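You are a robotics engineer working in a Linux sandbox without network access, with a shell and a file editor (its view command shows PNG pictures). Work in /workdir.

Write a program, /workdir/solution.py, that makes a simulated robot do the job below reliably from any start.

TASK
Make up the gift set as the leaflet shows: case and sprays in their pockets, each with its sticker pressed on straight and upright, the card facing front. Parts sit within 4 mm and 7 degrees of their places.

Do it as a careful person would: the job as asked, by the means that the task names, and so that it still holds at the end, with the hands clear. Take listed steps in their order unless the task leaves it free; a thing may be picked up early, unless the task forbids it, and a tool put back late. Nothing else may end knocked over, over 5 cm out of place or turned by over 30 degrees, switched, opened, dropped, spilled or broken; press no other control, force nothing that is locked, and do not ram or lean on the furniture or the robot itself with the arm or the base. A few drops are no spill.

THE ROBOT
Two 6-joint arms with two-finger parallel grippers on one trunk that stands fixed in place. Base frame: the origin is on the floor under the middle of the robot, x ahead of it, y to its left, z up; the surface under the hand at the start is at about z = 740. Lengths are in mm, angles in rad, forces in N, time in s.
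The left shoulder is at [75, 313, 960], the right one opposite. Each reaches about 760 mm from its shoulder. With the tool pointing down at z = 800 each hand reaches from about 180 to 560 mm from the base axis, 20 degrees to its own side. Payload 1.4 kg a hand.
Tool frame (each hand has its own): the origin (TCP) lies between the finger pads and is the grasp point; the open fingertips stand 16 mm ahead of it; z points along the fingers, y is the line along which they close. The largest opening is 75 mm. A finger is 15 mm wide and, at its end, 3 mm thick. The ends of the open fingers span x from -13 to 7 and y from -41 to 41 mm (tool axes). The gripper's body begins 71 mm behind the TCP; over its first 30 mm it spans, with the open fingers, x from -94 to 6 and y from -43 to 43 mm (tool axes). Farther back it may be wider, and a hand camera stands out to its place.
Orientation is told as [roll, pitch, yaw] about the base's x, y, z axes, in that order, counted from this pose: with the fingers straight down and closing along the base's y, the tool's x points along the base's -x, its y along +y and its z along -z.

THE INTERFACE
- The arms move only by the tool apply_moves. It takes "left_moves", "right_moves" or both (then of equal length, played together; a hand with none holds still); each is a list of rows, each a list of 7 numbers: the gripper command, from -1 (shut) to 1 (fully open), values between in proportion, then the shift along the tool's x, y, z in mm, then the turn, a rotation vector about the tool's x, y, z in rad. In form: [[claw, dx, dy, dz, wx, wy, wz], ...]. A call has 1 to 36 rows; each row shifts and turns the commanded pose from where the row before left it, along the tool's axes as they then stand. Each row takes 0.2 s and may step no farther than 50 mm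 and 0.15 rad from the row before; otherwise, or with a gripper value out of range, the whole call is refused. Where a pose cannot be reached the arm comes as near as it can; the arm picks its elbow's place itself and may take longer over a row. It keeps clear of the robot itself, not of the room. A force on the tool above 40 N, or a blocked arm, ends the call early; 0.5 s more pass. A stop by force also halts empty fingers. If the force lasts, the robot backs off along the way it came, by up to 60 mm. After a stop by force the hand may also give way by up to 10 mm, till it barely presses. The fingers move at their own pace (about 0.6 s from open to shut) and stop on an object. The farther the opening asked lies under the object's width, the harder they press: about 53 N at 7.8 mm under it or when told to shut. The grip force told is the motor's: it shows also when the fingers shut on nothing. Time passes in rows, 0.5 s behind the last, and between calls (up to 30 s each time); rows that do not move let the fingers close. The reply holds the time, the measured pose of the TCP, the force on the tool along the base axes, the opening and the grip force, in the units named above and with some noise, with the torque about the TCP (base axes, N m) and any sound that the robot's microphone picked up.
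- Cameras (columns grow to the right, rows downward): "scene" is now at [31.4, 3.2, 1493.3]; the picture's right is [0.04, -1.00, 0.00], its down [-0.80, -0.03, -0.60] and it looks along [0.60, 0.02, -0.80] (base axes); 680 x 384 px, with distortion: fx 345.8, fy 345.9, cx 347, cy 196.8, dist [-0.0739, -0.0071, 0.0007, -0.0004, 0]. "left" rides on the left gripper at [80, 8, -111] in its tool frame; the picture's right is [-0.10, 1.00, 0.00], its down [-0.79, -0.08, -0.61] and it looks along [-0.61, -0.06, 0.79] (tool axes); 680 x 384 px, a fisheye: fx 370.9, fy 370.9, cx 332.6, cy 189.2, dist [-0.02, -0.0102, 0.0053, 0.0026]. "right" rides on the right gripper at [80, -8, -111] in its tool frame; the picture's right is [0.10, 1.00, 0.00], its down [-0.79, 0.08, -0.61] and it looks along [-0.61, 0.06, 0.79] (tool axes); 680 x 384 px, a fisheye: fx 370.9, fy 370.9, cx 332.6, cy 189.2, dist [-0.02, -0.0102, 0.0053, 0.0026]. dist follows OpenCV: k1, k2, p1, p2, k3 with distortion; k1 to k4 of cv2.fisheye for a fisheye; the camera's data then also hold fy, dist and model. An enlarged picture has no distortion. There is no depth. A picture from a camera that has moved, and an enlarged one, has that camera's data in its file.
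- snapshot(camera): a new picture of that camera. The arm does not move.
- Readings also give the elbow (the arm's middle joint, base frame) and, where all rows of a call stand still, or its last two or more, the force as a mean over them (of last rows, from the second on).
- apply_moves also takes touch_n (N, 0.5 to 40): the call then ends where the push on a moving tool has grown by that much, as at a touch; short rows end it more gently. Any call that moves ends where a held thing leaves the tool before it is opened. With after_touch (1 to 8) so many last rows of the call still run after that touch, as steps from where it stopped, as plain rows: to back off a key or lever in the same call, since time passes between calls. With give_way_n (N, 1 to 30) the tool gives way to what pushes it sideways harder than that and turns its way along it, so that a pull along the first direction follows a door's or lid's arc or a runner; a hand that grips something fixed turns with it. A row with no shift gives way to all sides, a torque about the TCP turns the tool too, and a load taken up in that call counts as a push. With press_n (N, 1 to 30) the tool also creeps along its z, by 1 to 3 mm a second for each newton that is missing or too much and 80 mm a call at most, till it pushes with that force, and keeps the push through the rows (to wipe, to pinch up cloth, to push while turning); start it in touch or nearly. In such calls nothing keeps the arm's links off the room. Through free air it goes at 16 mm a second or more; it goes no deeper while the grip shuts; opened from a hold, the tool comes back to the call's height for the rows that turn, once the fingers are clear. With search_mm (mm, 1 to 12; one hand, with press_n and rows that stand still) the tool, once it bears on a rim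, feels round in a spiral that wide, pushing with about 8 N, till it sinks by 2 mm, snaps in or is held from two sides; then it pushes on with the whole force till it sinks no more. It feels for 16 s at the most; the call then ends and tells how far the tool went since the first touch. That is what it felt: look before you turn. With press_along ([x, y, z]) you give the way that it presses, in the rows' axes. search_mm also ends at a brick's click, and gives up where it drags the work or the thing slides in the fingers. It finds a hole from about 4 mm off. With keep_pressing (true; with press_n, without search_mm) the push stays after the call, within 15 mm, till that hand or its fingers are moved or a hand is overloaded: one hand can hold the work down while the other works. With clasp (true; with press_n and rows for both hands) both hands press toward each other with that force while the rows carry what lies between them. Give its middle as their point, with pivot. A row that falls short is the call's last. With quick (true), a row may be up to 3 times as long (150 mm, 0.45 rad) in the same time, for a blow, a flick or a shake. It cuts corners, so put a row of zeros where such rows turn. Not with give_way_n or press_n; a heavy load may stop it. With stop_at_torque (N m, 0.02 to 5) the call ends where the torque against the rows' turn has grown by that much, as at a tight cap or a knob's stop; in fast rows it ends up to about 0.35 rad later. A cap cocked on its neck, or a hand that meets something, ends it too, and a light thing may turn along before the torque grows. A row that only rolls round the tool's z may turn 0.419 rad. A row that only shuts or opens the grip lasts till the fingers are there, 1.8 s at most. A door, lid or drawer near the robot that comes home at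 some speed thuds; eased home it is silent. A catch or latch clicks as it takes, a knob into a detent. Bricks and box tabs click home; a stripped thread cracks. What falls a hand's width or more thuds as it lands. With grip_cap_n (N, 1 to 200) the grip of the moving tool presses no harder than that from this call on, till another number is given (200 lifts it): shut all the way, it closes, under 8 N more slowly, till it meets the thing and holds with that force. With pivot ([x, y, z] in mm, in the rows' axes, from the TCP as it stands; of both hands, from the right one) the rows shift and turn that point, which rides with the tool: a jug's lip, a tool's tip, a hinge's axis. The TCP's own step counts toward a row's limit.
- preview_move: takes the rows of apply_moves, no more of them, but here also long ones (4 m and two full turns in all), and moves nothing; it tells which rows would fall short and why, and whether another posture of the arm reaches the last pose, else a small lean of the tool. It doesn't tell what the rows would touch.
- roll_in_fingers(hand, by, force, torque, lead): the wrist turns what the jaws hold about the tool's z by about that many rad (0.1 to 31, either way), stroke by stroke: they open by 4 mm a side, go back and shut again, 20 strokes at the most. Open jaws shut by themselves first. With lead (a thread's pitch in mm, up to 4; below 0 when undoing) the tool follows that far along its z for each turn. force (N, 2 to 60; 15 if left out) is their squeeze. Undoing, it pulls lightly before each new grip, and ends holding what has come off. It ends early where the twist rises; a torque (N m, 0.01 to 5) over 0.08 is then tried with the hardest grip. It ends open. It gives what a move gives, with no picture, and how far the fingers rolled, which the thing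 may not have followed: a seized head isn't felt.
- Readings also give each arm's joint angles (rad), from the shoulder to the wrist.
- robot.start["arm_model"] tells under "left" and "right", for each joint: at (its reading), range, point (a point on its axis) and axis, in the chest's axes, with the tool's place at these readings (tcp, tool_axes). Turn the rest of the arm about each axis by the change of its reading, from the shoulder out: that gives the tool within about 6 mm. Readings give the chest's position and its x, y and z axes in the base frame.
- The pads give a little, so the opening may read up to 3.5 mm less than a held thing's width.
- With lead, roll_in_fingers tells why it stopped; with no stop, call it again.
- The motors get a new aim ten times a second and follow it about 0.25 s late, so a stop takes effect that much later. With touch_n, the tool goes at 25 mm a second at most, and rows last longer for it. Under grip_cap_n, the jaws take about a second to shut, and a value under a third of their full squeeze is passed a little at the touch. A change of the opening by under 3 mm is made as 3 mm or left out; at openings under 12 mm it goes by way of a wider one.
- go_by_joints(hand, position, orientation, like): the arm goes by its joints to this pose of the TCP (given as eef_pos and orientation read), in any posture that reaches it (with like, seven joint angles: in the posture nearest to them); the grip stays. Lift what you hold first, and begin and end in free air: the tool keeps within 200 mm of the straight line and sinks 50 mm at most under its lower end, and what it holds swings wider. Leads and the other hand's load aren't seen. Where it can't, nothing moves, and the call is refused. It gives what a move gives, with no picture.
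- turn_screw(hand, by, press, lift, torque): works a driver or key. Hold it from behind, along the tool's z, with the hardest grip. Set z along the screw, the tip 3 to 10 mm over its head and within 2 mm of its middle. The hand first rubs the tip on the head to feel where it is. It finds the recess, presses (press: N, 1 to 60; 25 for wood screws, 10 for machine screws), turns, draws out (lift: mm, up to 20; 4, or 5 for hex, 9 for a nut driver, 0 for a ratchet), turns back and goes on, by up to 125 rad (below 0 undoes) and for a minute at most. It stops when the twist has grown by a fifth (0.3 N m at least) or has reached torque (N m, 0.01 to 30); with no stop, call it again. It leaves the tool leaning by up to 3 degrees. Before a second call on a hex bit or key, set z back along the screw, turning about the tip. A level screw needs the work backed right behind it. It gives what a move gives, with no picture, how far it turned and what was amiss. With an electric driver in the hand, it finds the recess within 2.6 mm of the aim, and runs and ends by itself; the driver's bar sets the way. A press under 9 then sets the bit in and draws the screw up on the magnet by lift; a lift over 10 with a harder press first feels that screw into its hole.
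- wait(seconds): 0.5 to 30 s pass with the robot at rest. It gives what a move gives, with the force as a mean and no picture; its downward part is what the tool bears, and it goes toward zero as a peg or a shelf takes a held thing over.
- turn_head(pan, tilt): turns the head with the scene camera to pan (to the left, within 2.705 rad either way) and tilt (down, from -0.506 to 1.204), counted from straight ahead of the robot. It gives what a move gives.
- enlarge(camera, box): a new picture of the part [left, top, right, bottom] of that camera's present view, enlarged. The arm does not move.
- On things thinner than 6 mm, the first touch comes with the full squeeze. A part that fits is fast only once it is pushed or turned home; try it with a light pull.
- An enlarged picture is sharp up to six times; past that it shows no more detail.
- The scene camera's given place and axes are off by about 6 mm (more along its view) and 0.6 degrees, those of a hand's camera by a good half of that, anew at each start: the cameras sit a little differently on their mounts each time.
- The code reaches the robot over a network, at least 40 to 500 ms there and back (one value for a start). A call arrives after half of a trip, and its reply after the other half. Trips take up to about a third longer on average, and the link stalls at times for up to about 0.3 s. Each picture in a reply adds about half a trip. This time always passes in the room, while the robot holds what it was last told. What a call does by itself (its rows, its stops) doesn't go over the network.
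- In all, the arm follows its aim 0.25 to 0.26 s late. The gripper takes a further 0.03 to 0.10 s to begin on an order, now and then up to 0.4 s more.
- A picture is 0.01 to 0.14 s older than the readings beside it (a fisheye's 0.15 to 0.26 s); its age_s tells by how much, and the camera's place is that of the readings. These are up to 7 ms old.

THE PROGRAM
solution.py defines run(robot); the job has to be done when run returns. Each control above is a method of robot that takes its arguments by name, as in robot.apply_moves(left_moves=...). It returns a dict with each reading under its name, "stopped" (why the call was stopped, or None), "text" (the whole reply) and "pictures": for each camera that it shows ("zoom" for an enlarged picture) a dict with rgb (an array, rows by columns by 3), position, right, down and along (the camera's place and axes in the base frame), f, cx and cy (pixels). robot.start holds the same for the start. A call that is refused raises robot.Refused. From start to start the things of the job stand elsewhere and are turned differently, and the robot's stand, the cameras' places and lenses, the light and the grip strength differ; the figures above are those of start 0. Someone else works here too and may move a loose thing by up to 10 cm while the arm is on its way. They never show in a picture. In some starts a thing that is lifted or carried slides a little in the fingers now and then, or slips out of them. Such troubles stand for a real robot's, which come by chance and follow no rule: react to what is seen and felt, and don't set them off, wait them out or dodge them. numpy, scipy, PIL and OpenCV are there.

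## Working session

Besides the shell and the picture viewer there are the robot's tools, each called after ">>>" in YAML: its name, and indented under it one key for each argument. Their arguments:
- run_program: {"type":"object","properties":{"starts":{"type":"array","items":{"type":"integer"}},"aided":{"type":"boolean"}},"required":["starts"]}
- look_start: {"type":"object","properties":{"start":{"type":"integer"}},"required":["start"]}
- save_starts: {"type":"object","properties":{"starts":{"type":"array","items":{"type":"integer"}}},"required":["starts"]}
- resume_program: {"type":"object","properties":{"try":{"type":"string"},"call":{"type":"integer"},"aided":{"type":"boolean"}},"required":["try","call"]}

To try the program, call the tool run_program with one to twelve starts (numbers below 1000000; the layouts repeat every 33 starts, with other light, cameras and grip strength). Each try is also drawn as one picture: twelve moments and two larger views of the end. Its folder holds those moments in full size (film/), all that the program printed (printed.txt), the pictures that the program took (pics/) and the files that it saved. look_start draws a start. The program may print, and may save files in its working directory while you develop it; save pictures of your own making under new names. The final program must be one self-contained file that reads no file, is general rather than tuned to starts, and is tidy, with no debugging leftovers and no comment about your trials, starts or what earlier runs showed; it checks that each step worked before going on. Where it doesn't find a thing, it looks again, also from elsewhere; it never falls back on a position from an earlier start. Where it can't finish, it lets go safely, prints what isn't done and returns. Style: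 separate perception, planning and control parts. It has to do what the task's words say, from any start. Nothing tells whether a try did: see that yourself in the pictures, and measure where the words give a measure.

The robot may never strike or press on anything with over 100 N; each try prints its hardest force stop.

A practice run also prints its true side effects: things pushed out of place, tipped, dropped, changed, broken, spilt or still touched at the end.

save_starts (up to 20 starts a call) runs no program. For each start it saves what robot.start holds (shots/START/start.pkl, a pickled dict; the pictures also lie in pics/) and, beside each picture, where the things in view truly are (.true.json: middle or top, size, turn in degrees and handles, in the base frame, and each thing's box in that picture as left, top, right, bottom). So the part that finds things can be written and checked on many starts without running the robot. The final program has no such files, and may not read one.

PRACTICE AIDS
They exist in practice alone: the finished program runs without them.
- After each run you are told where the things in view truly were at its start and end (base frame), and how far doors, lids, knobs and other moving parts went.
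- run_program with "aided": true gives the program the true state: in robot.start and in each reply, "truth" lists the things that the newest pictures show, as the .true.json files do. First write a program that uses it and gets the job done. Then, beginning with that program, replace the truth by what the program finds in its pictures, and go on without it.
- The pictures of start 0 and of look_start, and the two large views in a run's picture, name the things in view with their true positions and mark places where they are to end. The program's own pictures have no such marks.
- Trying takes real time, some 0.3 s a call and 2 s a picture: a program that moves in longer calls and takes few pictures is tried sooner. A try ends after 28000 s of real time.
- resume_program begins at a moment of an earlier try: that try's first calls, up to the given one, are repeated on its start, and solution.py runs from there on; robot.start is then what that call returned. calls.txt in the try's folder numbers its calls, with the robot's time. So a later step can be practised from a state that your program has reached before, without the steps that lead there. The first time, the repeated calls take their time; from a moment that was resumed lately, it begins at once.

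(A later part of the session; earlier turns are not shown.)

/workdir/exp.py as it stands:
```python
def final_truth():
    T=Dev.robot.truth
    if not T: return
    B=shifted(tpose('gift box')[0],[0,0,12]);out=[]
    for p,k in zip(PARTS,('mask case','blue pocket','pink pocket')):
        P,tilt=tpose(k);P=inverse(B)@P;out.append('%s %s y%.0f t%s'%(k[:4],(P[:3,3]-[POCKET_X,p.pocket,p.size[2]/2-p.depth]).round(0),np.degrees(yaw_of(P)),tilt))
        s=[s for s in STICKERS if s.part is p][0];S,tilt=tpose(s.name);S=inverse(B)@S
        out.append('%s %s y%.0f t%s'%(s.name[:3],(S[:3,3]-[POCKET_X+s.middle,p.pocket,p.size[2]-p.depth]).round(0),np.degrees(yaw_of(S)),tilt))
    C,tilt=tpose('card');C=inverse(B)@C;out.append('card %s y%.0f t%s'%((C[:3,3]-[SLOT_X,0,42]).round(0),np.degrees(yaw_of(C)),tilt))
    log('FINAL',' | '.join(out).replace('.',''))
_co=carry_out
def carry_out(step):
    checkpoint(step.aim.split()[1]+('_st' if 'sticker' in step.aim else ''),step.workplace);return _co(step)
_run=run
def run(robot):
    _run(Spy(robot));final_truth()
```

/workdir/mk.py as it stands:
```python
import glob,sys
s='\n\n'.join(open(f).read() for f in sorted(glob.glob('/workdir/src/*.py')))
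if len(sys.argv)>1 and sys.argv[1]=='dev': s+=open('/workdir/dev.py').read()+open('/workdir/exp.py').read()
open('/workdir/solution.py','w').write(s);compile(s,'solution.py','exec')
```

```bash
cd /workdir && python3 mk.py && python3 lint.py solution.py; wc solution.py; grep -n -i -E "\bstart [0-9]|trial|debug|\brun [0-9]|truth|open\(|pickle|import " solution.py
```

```text
attrs stored never read {'__doc__'}
top unused {'run'}
long plan_transfer 32
undefined? pick_cost {'openings', 'obstacles', 'arm'}
undefined? cost {'arm', 'grasp', 'scene'}
undefined? seam {'view', 'self'}
undefined? wire_share {'view', 'circles', 'place'}
long lines []
trailing ws []
3+ blanks []
no 2 blanks []
2334 lines
  2333  12144 108026 solution.py
8:from collections import namedtuple
9:from contextlib import suppress
10:from functools import lru_cache, partial
11:from itertools import combinations, product
12:from operator import attrgetter
14:import cv2
15:import numpy as np
16:from scipy.spatial.transform import Rotation
```

>>> run_program:
  starts: [20,21,22,23,24,25,26,27,28,29,30,31]

```text
start 20: the program ran to its end; ended at 905 s after 456 calls; force stops 0; side effects: none; picture: runs/092_start20/film.png
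truly, at the start (base frame, mm): yellow mask case middle [490.0, 192.0, 759.0], turned -88.0 degrees; pink pocket spray middle [499.0, 347.0, 765.0], turned -95.0 degrees; blue pocket spray middle [496.0, 269.0, 765.0], turned -86.0 degrees; navy sticker middle [556.0, -260.0, 814.0], turned -90.0 degrees; green sticker middle [543.0, -320.0, 814.0], turned -90.0 degrees; orange sticker middle [543.0, -200.0, 814.0], turned -90.0 degrees; yellow greeting card middle [628.0, 290.0, 811.0], turned -90.0 degrees; gift box middle [500.0, 5.0, 760.0], turned -90.0 degrees; sticker peel block middle [572.0, -260.0, 781.0], turned -90.0 degrees; gift set board middle [545.0, 5.0, 753.0], turned -90.0 degrees
truly, at the end (base frame, mm): yellow mask case middle [490.0, 5.0, 774.0], turned -90.0 degrees; pink pocket spray middle [488.0, 79.0, 777.0], turned -90.0 degrees; blue pocket spray middle [489.0, -86.0, 777.0], turned -90.0 degrees; navy sticker middle [488.0, 5.0, 785.0], turned -90.0 degrees; green sticker middle [467.0, 87.0, 794.0], turned -90.0 degrees; orange sticker middle [468.0, -78.0, 794.0], turned -90.0 degrees; yellow greeting card middle [562.0, 4.0, 814.0], turned -90.0 degrees; sticker peel block middle [572.0, -260.0, 781.0], turned -90.0 degrees
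The gift set is made up.

start 21: the program ran to its end; ended at 814 s after 470 calls; force stops 0; side effects: none; picture: runs/092_start21/film.png
truly, at the start (base frame, mm): yellow mask case middle [490.0, 242.0, 759.0], turned -88.0 degrees; pink pocket spray middle [499.0, 397.0, 765.0], turned -95.0 degrees; blue pocket spray middle [496.0, 319.0, 765.0], turned -86.0 degrees; navy sticker middle [556.0, -210.0, 814.0], turned -90.0 degrees; green sticker middle [543.0, -270.0, 814.0], turned -90.0 degrees; orange sticker middle [543.0, -150.0, 814.0], turned -90.0 degrees; yellow greeting card middle [627.0, 340.0, 811.0], turned -90.0 degrees; pen pot middle [-15.0, 680.0, 799.0], turned 180.0 degrees; sticker peel block middle [572.0, -210.0, 781.0], turned -90.0 degrees
truly, at the end (base frame, mm): yellow mask case middle [489.0, 54.0, 774.0], turned -90.0 degrees; pink pocket spray middle [488.0, 129.0, 777.0], turned -90.0 degrees; blue pocket spray middle [488.0, -36.0, 777.0], turned -90.0 degrees; navy sticker middle [488.0, 55.0, 785.0], turned -89.0 degrees; green sticker middle [466.0, 136.0, 794.0], turned -89.0 degrees; orange sticker middle [467.0, -27.0, 794.0], turned -90.0 degrees; yellow greeting card middle [561.0, 55.0, 814.0], turned -90.0 degrees; pen pot middle [-15.0, 680.0, 799.0], turned 180.0 degrees; sticker peel block middle [570.0, -209.0, 781.0], turned -90.0 degrees
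The gift set is made up.

start 22: the program ran to its end; ended at 780 s after 472 calls; force stops 0; side effects: none; picture: runs/092_start22/film.png
truly, at the start (base frame, mm): yellow mask case middle [490.0, 242.0, 759.0], turned -88.0 degrees; pink pocket spray middle [499.0, 397.0, 765.0], turned -95.0 degrees; blue pocket spray middle [496.0, 319.0, 765.0], turned -86.0 degrees; navy sticker middle [556.0, -210.0, 814.0], turned -90.0 degrees; green sticker middle [543.0, -270.0, 814.0], turned -90.0 degrees; orange sticker middle [543.0, -150.0, 814.0], turned -90.0 degrees; yellow greeting card middle [627.0, 340.0, 811.0], turned -90.0 degrees; pen pot middle [-15.0, 680.0, 799.0], turned 180.0 degrees; sticker peel block middle [572.0, -210.0, 781.0], turned -90.0 degrees
truly, at the end (base frame, mm): yellow mask case middle [490.0, 56.0, 774.0], turned -90.0 degrees; pink pocket spray middle [489.0, 130.0, 777.0], turned -90.0 degrees; blue pocket spray middle [488.0, -35.0, 777.0], turned -90.0 degrees; navy sticker middle [490.0, 54.0, 785.0], turned -91.0 degrees; green sticker middle [468.0, 138.0, 794.0], turned -90.0 degrees; orange sticker middle [467.0, -27.0, 794.0], turned -90.0 degrees; yellow greeting card middle [564.0, 55.0, 814.0], turned -90.0 degrees; pen pot middle [-15.0, 680.0, 799.0], turned 180.0 degrees; sticker peel block middle [571.0, -209.0, 781.0], turned -90.0 degrees
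The gift set is made up.

start 23: the program ran to its end; ended at 840 s after 465 calls; force stops 0; side effects: none; picture: runs/092_start23/film.png
truly, at the start (base frame, mm): yellow mask case middle [490.0, 242.0, 759.0], turned -88.0 degrees; pink pocket spray middle [506.0, 416.0, 765.0], turned -71.0 degrees; blue pocket spray middle [496.0, 319.0, 765.0], turned -86.0 degrees; navy sticker middle [556.0, -210.0, 814.0], turned -90.0 degrees; green sticker middle [543.0, -270.0, 814.0], turned -90.0 degrees; orange sticker middle [543.0, -150.0, 814.0], turned -90.0 degrees; yellow greeting card middle [628.0, 340.0, 811.0], turned -90.0 degrees; pen pot middle [-15.0, 680.0, 799.0], turned 180.0 degrees; sticker peel block middle [572.0, -210.0, 781.0], turned -90.0 degrees
truly, at the end (base frame, mm): yellow mask case middle [490.0, 55.0, 774.0], turned -90.0 degrees; pink pocket spray middle [489.0, 129.0, 777.0], turned -90.0 degrees; blue pocket spray middle [489.0, -36.0, 777.0], turned -90.0 degrees; navy sticker middle [489.0, 54.0, 785.0], turned -90.0 degrees; green sticker middle [467.0, 136.0, 794.0], turned -90.0 degrees; orange sticker middle [467.0, -29.0, 794.0], turned -90.0 degrees; yellow greeting card middle [562.0, 54.0, 814.0], turned -90.0 degrees; pen pot middle [-15.0, 680.0, 799.0], turned 180.0 degrees; sticker peel block middle [573.0, -210.0, 781.0], turned -90.0 degrees
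The gift set is made up.

start 24: the program ran to its end; ended at 888 s after 525 calls; force stops 0; side effects: none; picture: runs/092_start24/film.png
truly, at the start (base frame, mm): yellow mask case middle [492.0, 175.0, 759.0], turned 95.0 degrees; pink pocket spray middle [499.0, 347.0, 765.0], turned -95.0 degrees; blue pocket spray middle [496.0, 269.0, 765.0], turned -86.0 degrees; navy sticker middle [556.0, -260.0, 814.0], turned -90.0 degrees; green sticker middle [543.0, -320.0, 814.0], turned -90.0 degrees; orange sticker middle [543.0, -200.0, 814.0], turned -90.0 degrees; yellow greeting card middle [628.0, 290.0, 811.0], turned -90.0 degrees; pen pot middle [-15.0, 630.0, 799.0], turned 180.0 degrees; sticker peel block middle [572.0, -260.0, 781.0], turned -90.0 degrees
truly, at the end (base frame, mm): yellow mask case middle [490.0, 4.0, 774.0], turned -90.0 degrees; pink pocket spray middle [490.0, 79.0, 777.0], turned -90.0 degrees; blue pocket spray middle [490.0, -86.0, 777.0], turned -90.0 degrees; navy sticker middle [490.0, 4.0, 785.0], turned -90.0 degrees; green sticker middle [468.0, 86.0, 794.0], turned -89.0 degrees; orange sticker middle [468.0, -78.0, 794.0], turned -90.0 degrees; yellow greeting card middle [563.0, 5.0, 814.0], turned -90.0 degrees; pen pot middle [-15.0, 630.0, 799.0], turned 180.0 degrees; sticker peel block middle [571.0, -260.0, 781.0], turned -90.0 degrees
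The gift set is made up.

start 25: the program ran to its end; ended at 893 s after 485 calls; force stops 1, the hardest at 40 N; side effects: none; picture: runs/092_start25/film.png
truly, at the start (base frame, mm): yellow mask case middle [490.0, 192.0, 759.0], turned -88.0 degrees; pink pocket spray middle [509.0, 371.0, 765.0], turned 84.0 degrees; blue pocket spray middle [496.0, 269.0, 765.0], turned -86.0 degrees; navy sticker middle [556.0, -260.0, 814.0], turned -90.0 degrees; green sticker middle [543.0, -320.0, 814.0], turned -90.0 degrees; orange sticker middle [543.0, -200.0, 814.0], turned -90.0 degrees; yellow greeting card middle [628.0, 290.0, 811.0], turned -90.0 degrees; gift box middle [500.0, 5.0, 760.0], turned -90.0 degrees; gift set board middle [545.0, 5.0, 753.0], turned -90.0 degrees; sticker peel block middle [572.0, -260.0, 781.0], turned -90.0 degrees
truly, at the end (base frame, mm): yellow mask case middle [489.0, 6.0, 774.0], turned -90.0 degrees; pink pocket spray middle [487.0, 80.0, 777.0], turned -90.0 degrees; blue pocket spray middle [488.0, -85.0, 777.0], turned -90.0 degrees; navy sticker middle [489.0, 5.0, 785.0], turned -90.0 degrees; green sticker middle [467.0, 86.0, 794.0], turned -90.0 degrees; orange sticker middle [466.0, -78.0, 794.0], turned -90.0 degrees; yellow greeting card middle [610.0, 292.0, 764.0], turned -90.0 degrees; pen pot middle [-15.0, 630.0, 799.0], turned 180.0 degrees; sticker peel block middle [570.0, -260.0, 781.0], turned -90.0 degrees
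Gave up on 'the card in its slot': the card was not found.
Not done: the card in its slot.

start 26: the program ran to its end; ended at 844 s after 444 calls; force stops 0; side effects: none; picture: runs/092_start26/film.png
truly, at the start (base frame, mm): yellow mask case middle [490.0, 142.0, 759.0], turned -88.0 degrees; pink pocket spray middle [499.0, 297.0, 765.0], turned -95.0 degrees; blue pocket spray middle [496.0, 219.0, 765.0], turned -86.0 degrees; navy sticker middle [556.0, -310.0, 814.0], turned -90.0 degrees; green sticker middle [543.0, -370.0, 814.0], turned -90.0 degrees; orange sticker middle [543.0, -250.0, 814.0], turned -90.0 degrees; yellow greeting card middle [628.0, 240.0, 811.0], turned -90.0 degrees; gift box middle [500.0, -45.0, 760.0], turned -90.0 degrees; sticker peel block middle [572.0, -310.0, 781.0], turned -90.0 degrees; gift set board middle [545.0, -45.0, 753.0], turned -90.0 degrees
truly, at the end (base frame, mm): yellow mask case middle [487.0, -47.0, 774.0], turned -90.0 degrees; pink pocket spray middle [487.0, 28.0, 777.0], turned -91.0 degrees; blue pocket spray middle [487.0, -136.0, 777.0], turned -90.0 degrees; navy sticker middle [487.0, -46.0, 785.0], turned -90.0 degrees; green sticker middle [466.0, 37.0, 794.0], turned -90.0 degrees; orange sticker middle [466.0, -129.0, 794.0], turned -90.0 degrees; yellow greeting card middle [565.0, -46.0, 814.0], turned -90.0 degrees; pen pot middle [-15.0, 580.0, 799.0], turned 180.0 degrees; sticker peel block middle [570.0, -310.0, 781.0], turned -90.0 degrees
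The gift set is made up.

start 27: the program ran to its end; ended at 788 s after 496 calls; force stops 0; side effects: none; picture: runs/092_start27/film.png
truly, at the start (base frame, mm): yellow mask case middle [490.0, 192.0, 759.0], turned -88.0 degrees; pink pocket spray middle [460.0, 370.0, 765.0], turned 94.0 degrees; blue pocket spray middle [496.0, 269.0, 765.0], turned -86.0 degrees; navy sticker middle [556.0, -260.0, 814.0], turned -90.0 degrees; green sticker middle [543.0, -320.0, 814.0], turned -90.0 degrees; orange sticker middle [543.0, -200.0, 814.0], turned -90.0 degrees; yellow greeting card middle [628.0, 290.0, 811.0], turned -90.0 degrees; gift box middle [500.0, 5.0, 760.0], turned -90.0 degrees; sticker peel block middle [572.0, -260.0, 781.0], turned -90.0 degrees; gift set board middle [545.0, 5.0, 753.0], turned -90.0 degrees
truly, at the end (base frame, mm): yellow mask case middle [489.0, 4.0, 774.0], turned -90.0 degrees; pink pocket spray middle [488.0, 79.0, 777.0], turned -90.0 degrees; blue pocket spray middle [489.0, -86.0, 777.0], turned -91.0 degrees; navy sticker middle [490.0, 4.0, 785.0], turned -90.0 degrees; green sticker middle [467.0, 88.0, 794.0], turned -90.0 degrees; orange sticker middle [468.0, -79.0, 794.0], turned -91.0 degrees; yellow greeting card middle [565.0, 4.0, 814.0], turned -90.0 degrees; sticker peel block middle [571.0, -260.0, 781.0], turned -90.0 degrees
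The gift set is made up.

start 28: the program ran to its end; ended at 32 s after 33 calls; force stops 0; side effects: none; picture: runs/092_start28/film.png
truly, at the start (base frame, mm): yellow mask case middle [507.0, 286.0, 759.0], turned 95.0 degrees; pink pocket spray middle [493.0, 476.0, 765.0], turned 52.0 degrees; blue pocket spray middle [496.0, 369.0, 765.0], turned -86.0 degrees; navy sticker middle [556.0, -160.0, 814.0], turned -90.0 degrees; green sticker middle [543.0, -220.0, 814.0], turned -90.0 degrees; orange sticker middle [543.0, -100.0, 814.0], turned -90.0 degrees; yellow greeting card middle [628.0, 390.0, 811.0], turned -90.0 degrees; pen pot middle [-15.0, 730.0, 799.0], turned 180.0 degrees; sticker peel block middle [572.0, -160.0, 781.0], turned -90.0 degrees
truly, at the end (base frame, mm): yellow mask case middle [507.0, 286.0, 759.0], turned 95.0 degrees; pink pocket spray middle [493.0, 476.0, 765.0], turned 52.0 degrees; blue pocket spray middle [496.0, 369.0, 765.0], turned -86.0 degrees; navy sticker middle [556.0, -160.0, 814.0], turned -90.0 degrees; green sticker middle [543.0, -220.0, 814.0], turned -90.0 degrees; orange sticker middle [543.0, -100.0, 814.0], turned -90.0 degrees; yellow greeting card middle [628.0, 390.0, 811.0], turned -90.0 degrees; pen pot middle [-15.0, 730.0, 799.0], turned 180.0 degrees; gift box middle [500.0, 105.0, 760.0], turned -90.0 degrees; sticker peel block middle [572.0, -160.0, 781.0], turned -90.0 degrees
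Stopped: the right hand has no clear way.
Not done: the yellow case in its pocket.
Not done: the blue spray in its pocket.
Not done: the pink spray in its pocket.
Not done: the green sticker on the pink spray.
Not done: the navy sticker on the yellow case.
Not done: the orange sticker on the blue spray.
Not done: the card in its slot.

start 29: the program ran to its end; ended at 798 s after 526 calls; force stops 0; side effects: none; picture: runs/092_start29/film.png
truly, at the start (base frame, mm): yellow mask case middle [514.0, 232.0, 759.0], turned 104.0 degrees; pink pocket spray middle [510.0, 420.0, 765.0], turned -31.0 degrees; blue pocket spray middle [496.0, 319.0, 765.0], turned -86.0 degrees; navy sticker middle [556.0, -210.0, 814.0], turned -90.0 degrees; green sticker middle [543.0, -270.0, 814.0], turned -90.0 degrees; orange sticker middle [543.0, -150.0, 814.0], turned -90.0 degrees; yellow greeting card middle [628.0, 340.0, 811.0], turned -90.0 degrees; pen pot middle [-15.0, 680.0, 799.0], turned 180.0 degrees; sticker peel block middle [572.0, -210.0, 781.0], turned -90.0 degrees
truly, at the end (base frame, mm): yellow mask case middle [489.0, 56.0, 774.0], turned -90.0 degrees; pink pocket spray middle [489.0, 130.0, 777.0], turned -90.0 degrees; blue pocket spray middle [488.0, -34.0, 777.0], turned -90.0 degrees; navy sticker middle [489.0, 55.0, 785.0], turned -90.0 degrees; green sticker middle [467.0, 136.0, 794.0], turned -89.0 degrees; orange sticker middle [468.0, -26.0, 794.0], turned -89.0 degrees; yellow greeting card middle [564.0, 55.0, 814.0], turned -90.0 degrees; pen pot middle [-15.0, 680.0, 799.0], turned 180.0 degrees; sticker peel block middle [572.0, -210.0, 781.0], turned -90.0 degrees
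The gift set is made up.

start 30: the program ran to its end; ended at 796 s after 487 calls; force stops 0; side effects: none; picture: runs/092_start30/film.png
truly, at the start (base frame, mm): yellow mask case middle [490.0, 192.0, 759.0], turned -88.0 degrees; pink pocket spray middle [499.0, 347.0, 765.0], turned -95.0 degrees; blue pocket spray middle [496.0, 269.0, 765.0], turned -86.0 degrees; navy sticker middle [556.0, -260.0, 814.0], turned -90.0 degrees; green sticker middle [543.0, -320.0, 814.0], turned -90.0 degrees; orange sticker middle [543.0, -200.0, 814.0], turned -90.0 degrees; yellow greeting card middle [628.0, 290.0, 811.0], turned -90.0 degrees; pen pot middle [-15.0, 630.0, 799.0], turned 180.0 degrees; sticker peel block middle [572.0, -260.0, 781.0], turned -90.0 degrees
truly, at the end (base frame, mm): yellow mask case middle [490.0, 4.0, 774.0], turned -90.0 degrees; pink pocket spray middle [489.0, 79.0, 777.0], turned -90.0 degrees; blue pocket spray middle [489.0, -86.0, 777.0], turned -90.0 degrees; navy sticker middle [488.0, 3.0, 785.0], turned -90.0 degrees; green sticker middle [468.0, 86.0, 794.0], turned -91.0 degrees; orange sticker middle [467.0, -79.0, 794.0], turned -90.0 degrees; yellow greeting card middle [565.0, 4.0, 814.0], turned -90.0 degrees; pen pot middle [-15.0, 630.0, 799.0], turned 180.0 degrees; sticker peel block middle [572.0, -260.0, 781.0], turned -90.0 degrees
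The gift set is made up.

start 31: the program ran to its end; ended at 767 s after 438 calls; force stops 0; side effects: none; picture: runs/092_start31/film.png
truly, at the start (base frame, mm): yellow mask case middle [490.0, 142.0, 759.0], turned -88.0 degrees; pink pocket spray middle [499.0, 297.0, 765.0], turned -95.0 degrees; blue pocket spray middle [496.0, 219.0, 765.0], turned -86.0 degrees; navy sticker middle [556.0, -310.0, 814.0], turned -90.0 degrees; green sticker middle [543.0, -370.0, 814.0], turned -90.0 degrees; orange sticker middle [543.0, -250.0, 814.0], turned -90.0 degrees; yellow greeting card middle [628.0, 240.0, 811.0], turned -90.0 degrees; gift box middle [500.0, -45.0, 760.0], turned -90.0 degrees; gift set board middle [545.0, -45.0, 753.0], turned -90.0 degrees; sticker peel block middle [572.0, -310.0, 781.0], turned -90.0 degrees
truly, at the end (base frame, mm): yellow mask case middle [490.0, -46.0, 774.0], turned -90.0 degrees; pink pocket spray middle [489.0, 29.0, 777.0], turned -91.0 degrees; blue pocket spray middle [489.0, -136.0, 777.0], turned -90.0 degrees; navy sticker middle [488.0, -46.0, 785.0], turned -90.0 degrees; green sticker middle [467.0, 38.0, 794.0], turned -91.0 degrees; orange sticker middle [468.0, -128.0, 794.0], turned -90.0 degrees; yellow greeting card middle [562.0, -46.0, 814.0], turned -90.0 degrees; sticker peel block middle [570.0, -310.0, 781.0], turned -90.0 degrees
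The gift set is made up.
```

```bash
cd /workdir && cp solution.py final_092.py; r=runs/092_start25; ls $r $r/pics | head -12; grep -n -i -E "stop" $r/calls.txt | cut -c1-200; tail -72 $r/calls.txt | cut -c1-150
```

```text
runs/092_start25:
calls.txt
film
film.png
pics
printed.txt
solution.py

runs/092_start25/pics:
000_left.json
000_left.png
000_right.json
414 788.0 s apply_moves
415 789.3 s apply_moves
416 791.2 s apply_moves
417 792.1 s go_by_joints
418 793.0 s go_by_joints
419 793.3 s enlarge
420 794.9 s apply_moves
421 796.5 s apply_moves
422 799.2 s apply_moves
423 800.8 s apply_moves
424 802.5 s apply_moves
425 803.5 s go_by_joints
426 804.4 s go_by_joints
427 804.6 s enlarge
428 806.3 s apply_moves
429 807.8 s apply_moves
430 810.7 s apply_moves
431 812.2 s apply_moves
432 814.5 s apply_moves
433 815.4 s go_by_joints
434 816.4 s go_by_joints
435 816.6 s enlarge
436 818.2 s apply_moves
437 821.8 s apply_moves
438 822.7 s go_by_joints
439 823.6 s go_by_joints
440 825.1 s apply_moves
441 830.6 s apply_moves
442 835.9 s apply_moves
443 836.8 s go_by_joints
444 841.3 s apply_moves
445 842.3 s go_by_joints
446 842.5 s enlarge
447 843.0 s enlarge
448 843.8 s enlarge
449 847.4 s apply_moves
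450 847.7 s enlarge
451 850.1 s apply_moves
452 850.3 s enlarge
453 852.4 s apply_moves
454 856.5 s apply_moves
455 857.4 s go_by_joints
456 857.6 s enlarge
457 858.0 s enlarge
458 858.8 s enlarge
459 862.4 s apply_moves
460 862.7 s enlarge
461 865.4 s apply_moves
462 865.6 s enlarge
463 868.0 s apply_moves
464 872.2 s apply_moves
465 873.1 s go_by_joints
466 873.4 s enlarge
467 873.8 s enlarge
468 874.6 s enlarge
469 878.3 s apply_moves
470 878.5 s enlarge
471 881.1 s apply_moves
472 881.3 s enlarge
473 883.7 s apply_moves
474 887.9 s apply_moves
475 888.8 s go_by_joints
476 889.0 s enlarge
477 889.4 s enlarge
478 889.8 s enlarge
479 890.2 s enlarge
480 890.5 s enlarge
481 890.9 s enlarge
482 891.3 s enlarge
483 891.7 s enlarge
484 892.1 s enlarge
485 892.5 s enlarge
```

View /workdir/runs/092_start25/film.png

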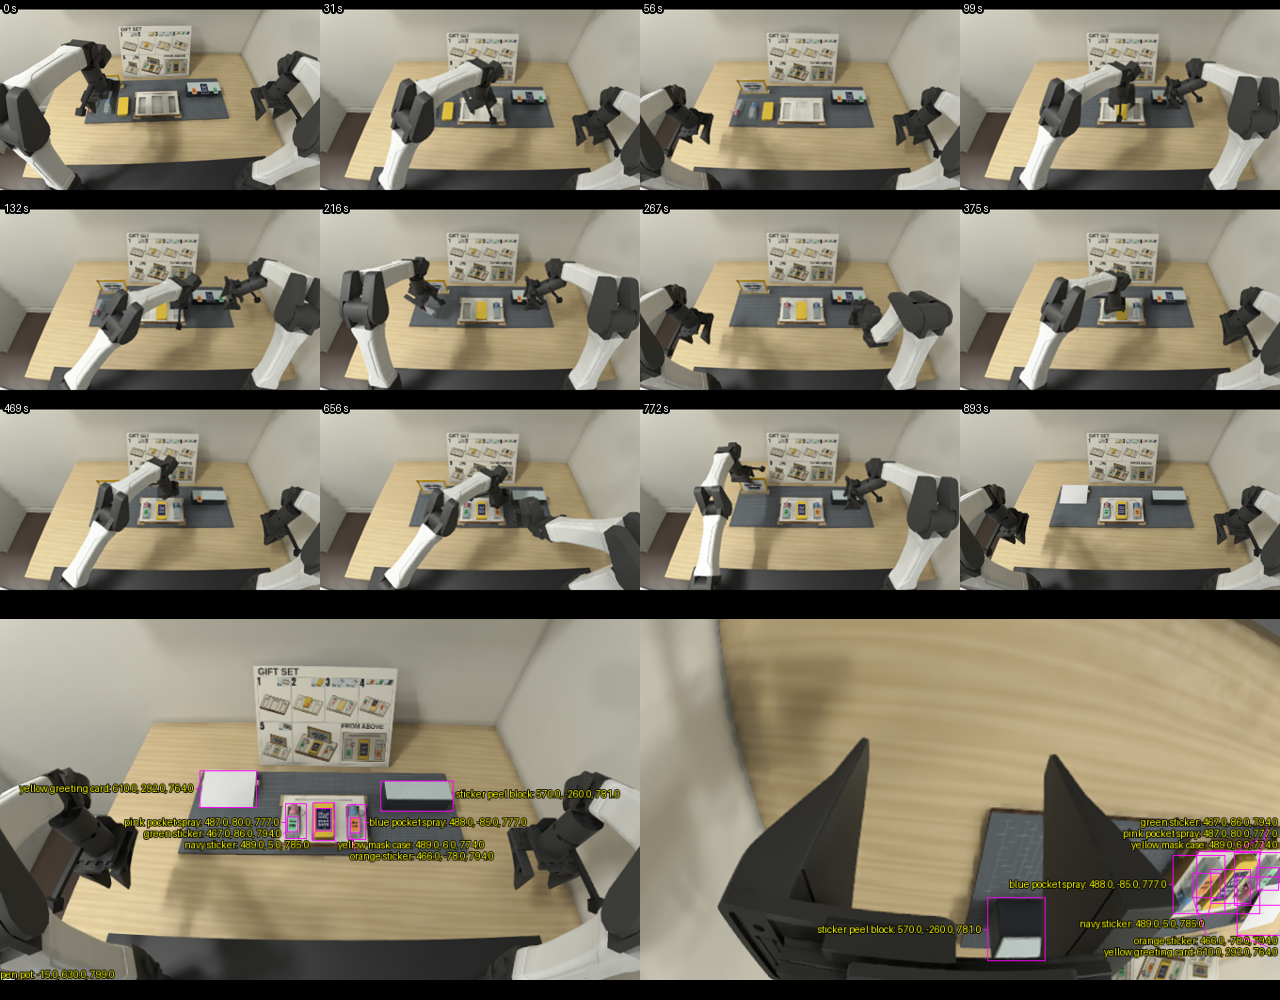

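```bash
cd /workdir && wc -l src/*.py && cat src/00_head.py src/60_plan.py
```

```text
    20 src/00_head.py
   108 src/10_geometry.py
    51 src/20_models.py
   149 src/25_kinematics.py
   194 src/30_fit.py
   134 src/35_things.py
   126 src/40_cameras.py
   280 src/45_scene.py
   205 src/60_plan.py
    66 src/62_plan_sticker.py
    87 src/64_plan_card.py
   147 src/68_arm.py
   301 src/70_job.py
   180 src/75_sticker.py
   222 src/78_card.py
    33 src/90_run.py
  2303 total
"""Makes up the gift set: case and sprays into their pockets, stickers on, card into its slot.

Things are found by fitting their known outlines to enlarged pictures. The gift box serves as
the landmark by which the cameras and the arms' readings are set right. The file has three main
parts: perception (where things are), planning (how to take them) and control (doing it).
"""

from collections import namedtuple
from contextlib import suppress
from functools import lru_cache, partial
from itertools import combinations, product
from operator import attrgetter

import cv2
import numpy as np
from scipy.spatial.transform import Rotation


class Trouble(Exception):
    """A step did not work."""
# ---------------------------------------------------------------------------
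# Planning: keeping clear of things
# ---------------------------------------------------------------------------

def hand_pose(position, yaw=0.0, pitch=0.0):
    """The tool pointing down, then pitched forward and turned (degrees)."""
    return make_pose(position, rotation(Z * rad(yaw)) @ rotation(-Y * rad(pitch)) @ TOOL_DOWN)


def rest_pose(arm):
    return hand_pose([250, 430 * arm.sign, 900])


def sighting_poses(scene, arm):
    """Poses from which a hand's camera sees the box from different sides."""
    places = [(-100, 55, 128, -20, 5), (-60, 35, 98, 0, 25), (-90, 0, 130, 25, 15), (-80, 60, 140, -50, 20)]
    return [scene.box @ hand_pose([x, y * arm.sign, z], yaw * arm.sign, pitch) for x, y, z, yaw, pitch in places]


def watching_pose(scene, y):
    """A pose from which the right hand's camera sees the box from the side, clear of a hand at work at that y."""
    return scene.box @ hand_pose([-45, min(y, 0) - 215, 130], 85, 45)


def fill(bodies):
    """Points all over some convex bodies."""
    points = []
    for corners in bodies:
        for first, second in combinations(corners, 2):
            points.append(np.linspace(first, second, 2 + int(norm(second - first) / 7)))
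    points = np.vstack(bodies + points)
    return points[np.unique((points / [6, 3, 6]).round(), axis=0, return_index=True)[1]]


@lru_cache(maxsize=None)
def hand_points(gap):
    return fill(hand_bodies(gap))


def part_points(part):
    return fill([cuboid(*corners) for corners in part_blocks(part)])


class Obstacles:
    """The things of a scene as blocks, but for one that is being handled."""

    def __init__(self, scene, but=None):
        self.blocks = []
        self.add(np.eye(4), (0, -900, 0), (1000, 900, TABLE_Z))
        self.add(np.eye(4), (WORK_HIGH[0], -900, 0), (1000, 900, 1100))
        middle, half = np.array(MAT_MIDDLE), np.array(MAT_SIZE) / 2
        self.add(scene.box, (*(middle - half), -50), (*(middle + half), MAT_Z - BOX_Z))
        half = np.array(BOX_SIZE) / 2
        self.add(scene.box, (*-half, -50), (*half, 0))
        for corner in half * [[1, 1], [1, -1], [-1, 1], [-1, -1]]:
            self.add(scene.box, (*(corner - 20), -50), (*(corner + 20), -7))
        for part in PARTS:
            if part is not but and part.name in scene.places:
                for low, high in part_blocks(part):
                    self.add(scene.places[part.name], low, high)
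        for sticker in STICKERS:
            if sticker is not but and sticker.name in scene.places:
                near = -sticker.size[0] / 2
                self.add(scene.places[sticker.name], (near, -40, -70), (near + 90, 40, 0))
        if scene.card is not None and but != "card":
            self.add(scene.card, (-6, -CARD_WIDTH / 2, 0), (6, CARD_WIDTH / 2, CARD_HEIGHT))
            self.add(scene.card, (-14, -92, 0), (14, 92, BAR_TOP_Z - BAR_FLOOR_Z))

    def with_hand(self, pose, gap):
        """The same obstacles, with a hand at this pose among them."""
        for body in hand_bodies(gap):
            self.add(pose, body.min(0), body.max(0))
        return self

    def add(self, pose, low, high):
        self.blocks.append((inverse(pose @ make_pose(np.add(low, high) / 2)), np.subtract(high, low) / 2))

    def clearance(self, points, poses):
        """The least distance from the blocks that some points have at any of the poses."""
        least = np.inf
        for pose in poses:
            for frame, half in self.blocks:
                beyond = np.abs(transform(frame @ pose, points)) - half
                least = min(least, (norm(np.maximum(beyond, 0), axis=1) + np.minimum(beyond.max(1), 0)).min())
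        return least


def strain(arm, poses):
    """A cost for being stretched or near a joint's stop at the worst of some poses."""
    worst = 0.0
    for pose in poses:
        joints = arm.calibration.reach(pose)
        if joints is None or arm.chain.leeway(joints) < 0.05:
            return np.inf
        worst = max(worst, 3 * ramp(joints[2], 1.0, 0.4) ** 2 + 2 * ramp(arm.chain.leeway(joints), 0.2, 0.05))
    return worst


def plan_route(arm, goal, obstacles, load=np.empty((0, 3))):
    """Poses through which the arm can swing to a goal, with its hand and load clear of things."""
    points = np.vstack([hand_points(5 * round(arm.gap / 5)), load])
    begin = arm.pose
    room = min(14.0, obstacles.clearance(points, [begin, goal]) - 2)
    routes = [[]]
    for rise in (20, 45, 80, 130):
        for back in (0, -rise):
            above = [shifted(pose, [back, 0, rise]) for pose in (begin, goal)]
            routes += [above[:1], above[1:], above]
    routes += [[*route, rest_pose(arm)] for route in ([], [shifted(begin, [0, 0, 45])])]
    for route in routes:
        stops = [arm.joints] + [arm.calibration.reach(pose) for pose in route + [goal]]
        if all(joints is not None for joints in stops):
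            way = (np.linspace(first, second, 2 + int(np.abs(second - first).max() / 0.05))
                   for first, second in zip(stops, stops[1:]))
            poses = (arm.calibration.pose(joints) for leg in way for joints in leg)
            if all(obstacles.clearance(points, [pose]) >= room for pose in poses):
                return route + [goal]
    raise Trouble(f"the {arm.side} hand has no clear way")


# ---------------------------------------------------------------------------
# Planning: how to grip a part, and where to take it
# ---------------------------------------------------------------------------

Transfer = namedtuple("Transfer", "grasp opening goal")
Transfer.__doc__ = """The tool's pose in the part's frame, the fingers' opening, and the pose to put the part in."""

HOVER = make_pose([20, 0, -85])
CLOSE_BY = make_pose([10, 0, -45])
ON_EDGE = shifted(rolled(-30), Z * 7)


def grasps(part):
    """Ways to grip a part by its sides with the fingertips above its pocket, each with a cost."""
    for flip in (0, np.pi):
        for pitch in (-20, -10, 0, 10, 15, 20, 25, 30, 35, 40, 45):
            axes = rotation(-Y * rad(pitch)) @ rotation(Z * flip) @ TOOL_DOWN
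            lowest = (np.vstack(finger_sections(0, 1)) @ axes.T)[:, 2].min()
            height = part.depth + 3.5 - part.size[2] / 2 - lowest
            yield make_pose([part.balance - 10 * axes[0, 2], 0, height], axes), abs(pitch - 10) / 25


def squared(held):
    """A part's pose in the tool's frame as the flat pads allow it: midway between them, and parallel to them."""
    normal = held[:3, np.argmax(np.abs(held[1, :3]))]
    turn = rotation(np.cross(normal, Y) * np.sign(normal[1]))
    return make_pose(held[:3, 3] * [1, 0, 1], turn @ held[:3, :3])


def grasp_cost(arm, obstacles, tool, opening):
    """What it costs to come to a tool pose with the fingers open, or to leave it."""
    way = [tool, tool @ CLOSE_BY, tool @ HOVER]
    room = obstacles.clearance(hand_points(opening), way)
    if room < 0.5:
        return np.inf
    return strain(arm, [tool, way[2], shifted(tool, [0, 0, 45])]) + 2 * ramp(room, 6, 0.5)


def resting_places(scene, part, obstacles):
    """Free places to put a part down on, nearest first, and least turned from its pocket first."""
    here = scene.places[part.name][:3, 3]
    spots = [here] + [transform(scene.box, [x, y, 0]) for x in (-10, -35, -180) for y in range(200, 341, 35)]
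    spots.sort(key=lambda spot: norm(spot[:2] - here[:2]) + 100 * (scene.ground(spot) != MAT_Z))
    points = part_points(part)
    for yaw in (0, 30, -30, 60, -60, 75, -75, 90, -90):
        for spot in spots:
            pose = flat_pose([*spot[:2], scene.ground(spot) + part.size[2] / 2], yaw_of(scene.box) + rad(yaw))
            grounds = {scene.ground(corner) for corner in transform(pose, cuboid(*part_blocks(part)[0]) * 0.8)}
            if len(grounds) == 1 and BOX_Z not in grounds and obstacles.clearance(points[points[:, 2] > 0], [pose]) > 6:
                yield pose


def plan_transfer(arm, scene, part):
    """The best way to take a part to its pocket, or else to a place from which it can be gripped for that.
    A spray that has rolled over is set down there on an edge, from which it tips onto its next side."""
    obstacles = Obstacles(scene, part)
    narrow = part.size[1] + 12
    openings = {min(part.size[1] + 22, FULL_OPENING): 0.0, narrow: 0.7}
    pocket = scene.pocket(part)
    has_rolled = scene.places[part.name][2, 2] < 0.5

    def pick_cost(pose, grasp):
        return min((grasp_cost(arm, obstacles, pose @ grasp, opening) + cost, opening)
                   for opening, cost in openings.items())

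    picks, fitting = [], []
    for grasp, cost in grasps(part):
        placing = grasp_cost(arm, obstacles, pocket @ grasp, narrow)
        if np.isfinite(placing):
            fitting.append(grasp)
        if has_rolled:
            grasp, placing = rolled(90) @ grasp, np.inf
        picking, opening = pick_cost(scene.places[part.name], grasp)
        if np.isfinite(picking):
            picks.append((cost + picking + placing, cost + picking, Transfer(grasp, opening, pocket)))
    if any(np.isfinite(pick[0]) for pick in picks):
        return min(picks, key=lambda pick: pick[0])[2]
    picks = [pick[2] for pick in sorted(picks, key=lambda pick: pick[1])[:6]]
    for place in resting_places(scene, part, obstacles) if picks else []:
        if any(pick_cost(place, grasp)[0] < 2 for grasp in fitting[:3]):
            goal = place @ ON_EDGE if has_rolled else place
            for pick in picks:
                if grasp_cost(arm, obstacles, goal @ pick.grasp, narrow) < 2 + has_rolled:
                    return pick._replace(goal=goal)
    raise Trouble(f"the {part.name} lies where it cannot be gripped")
```

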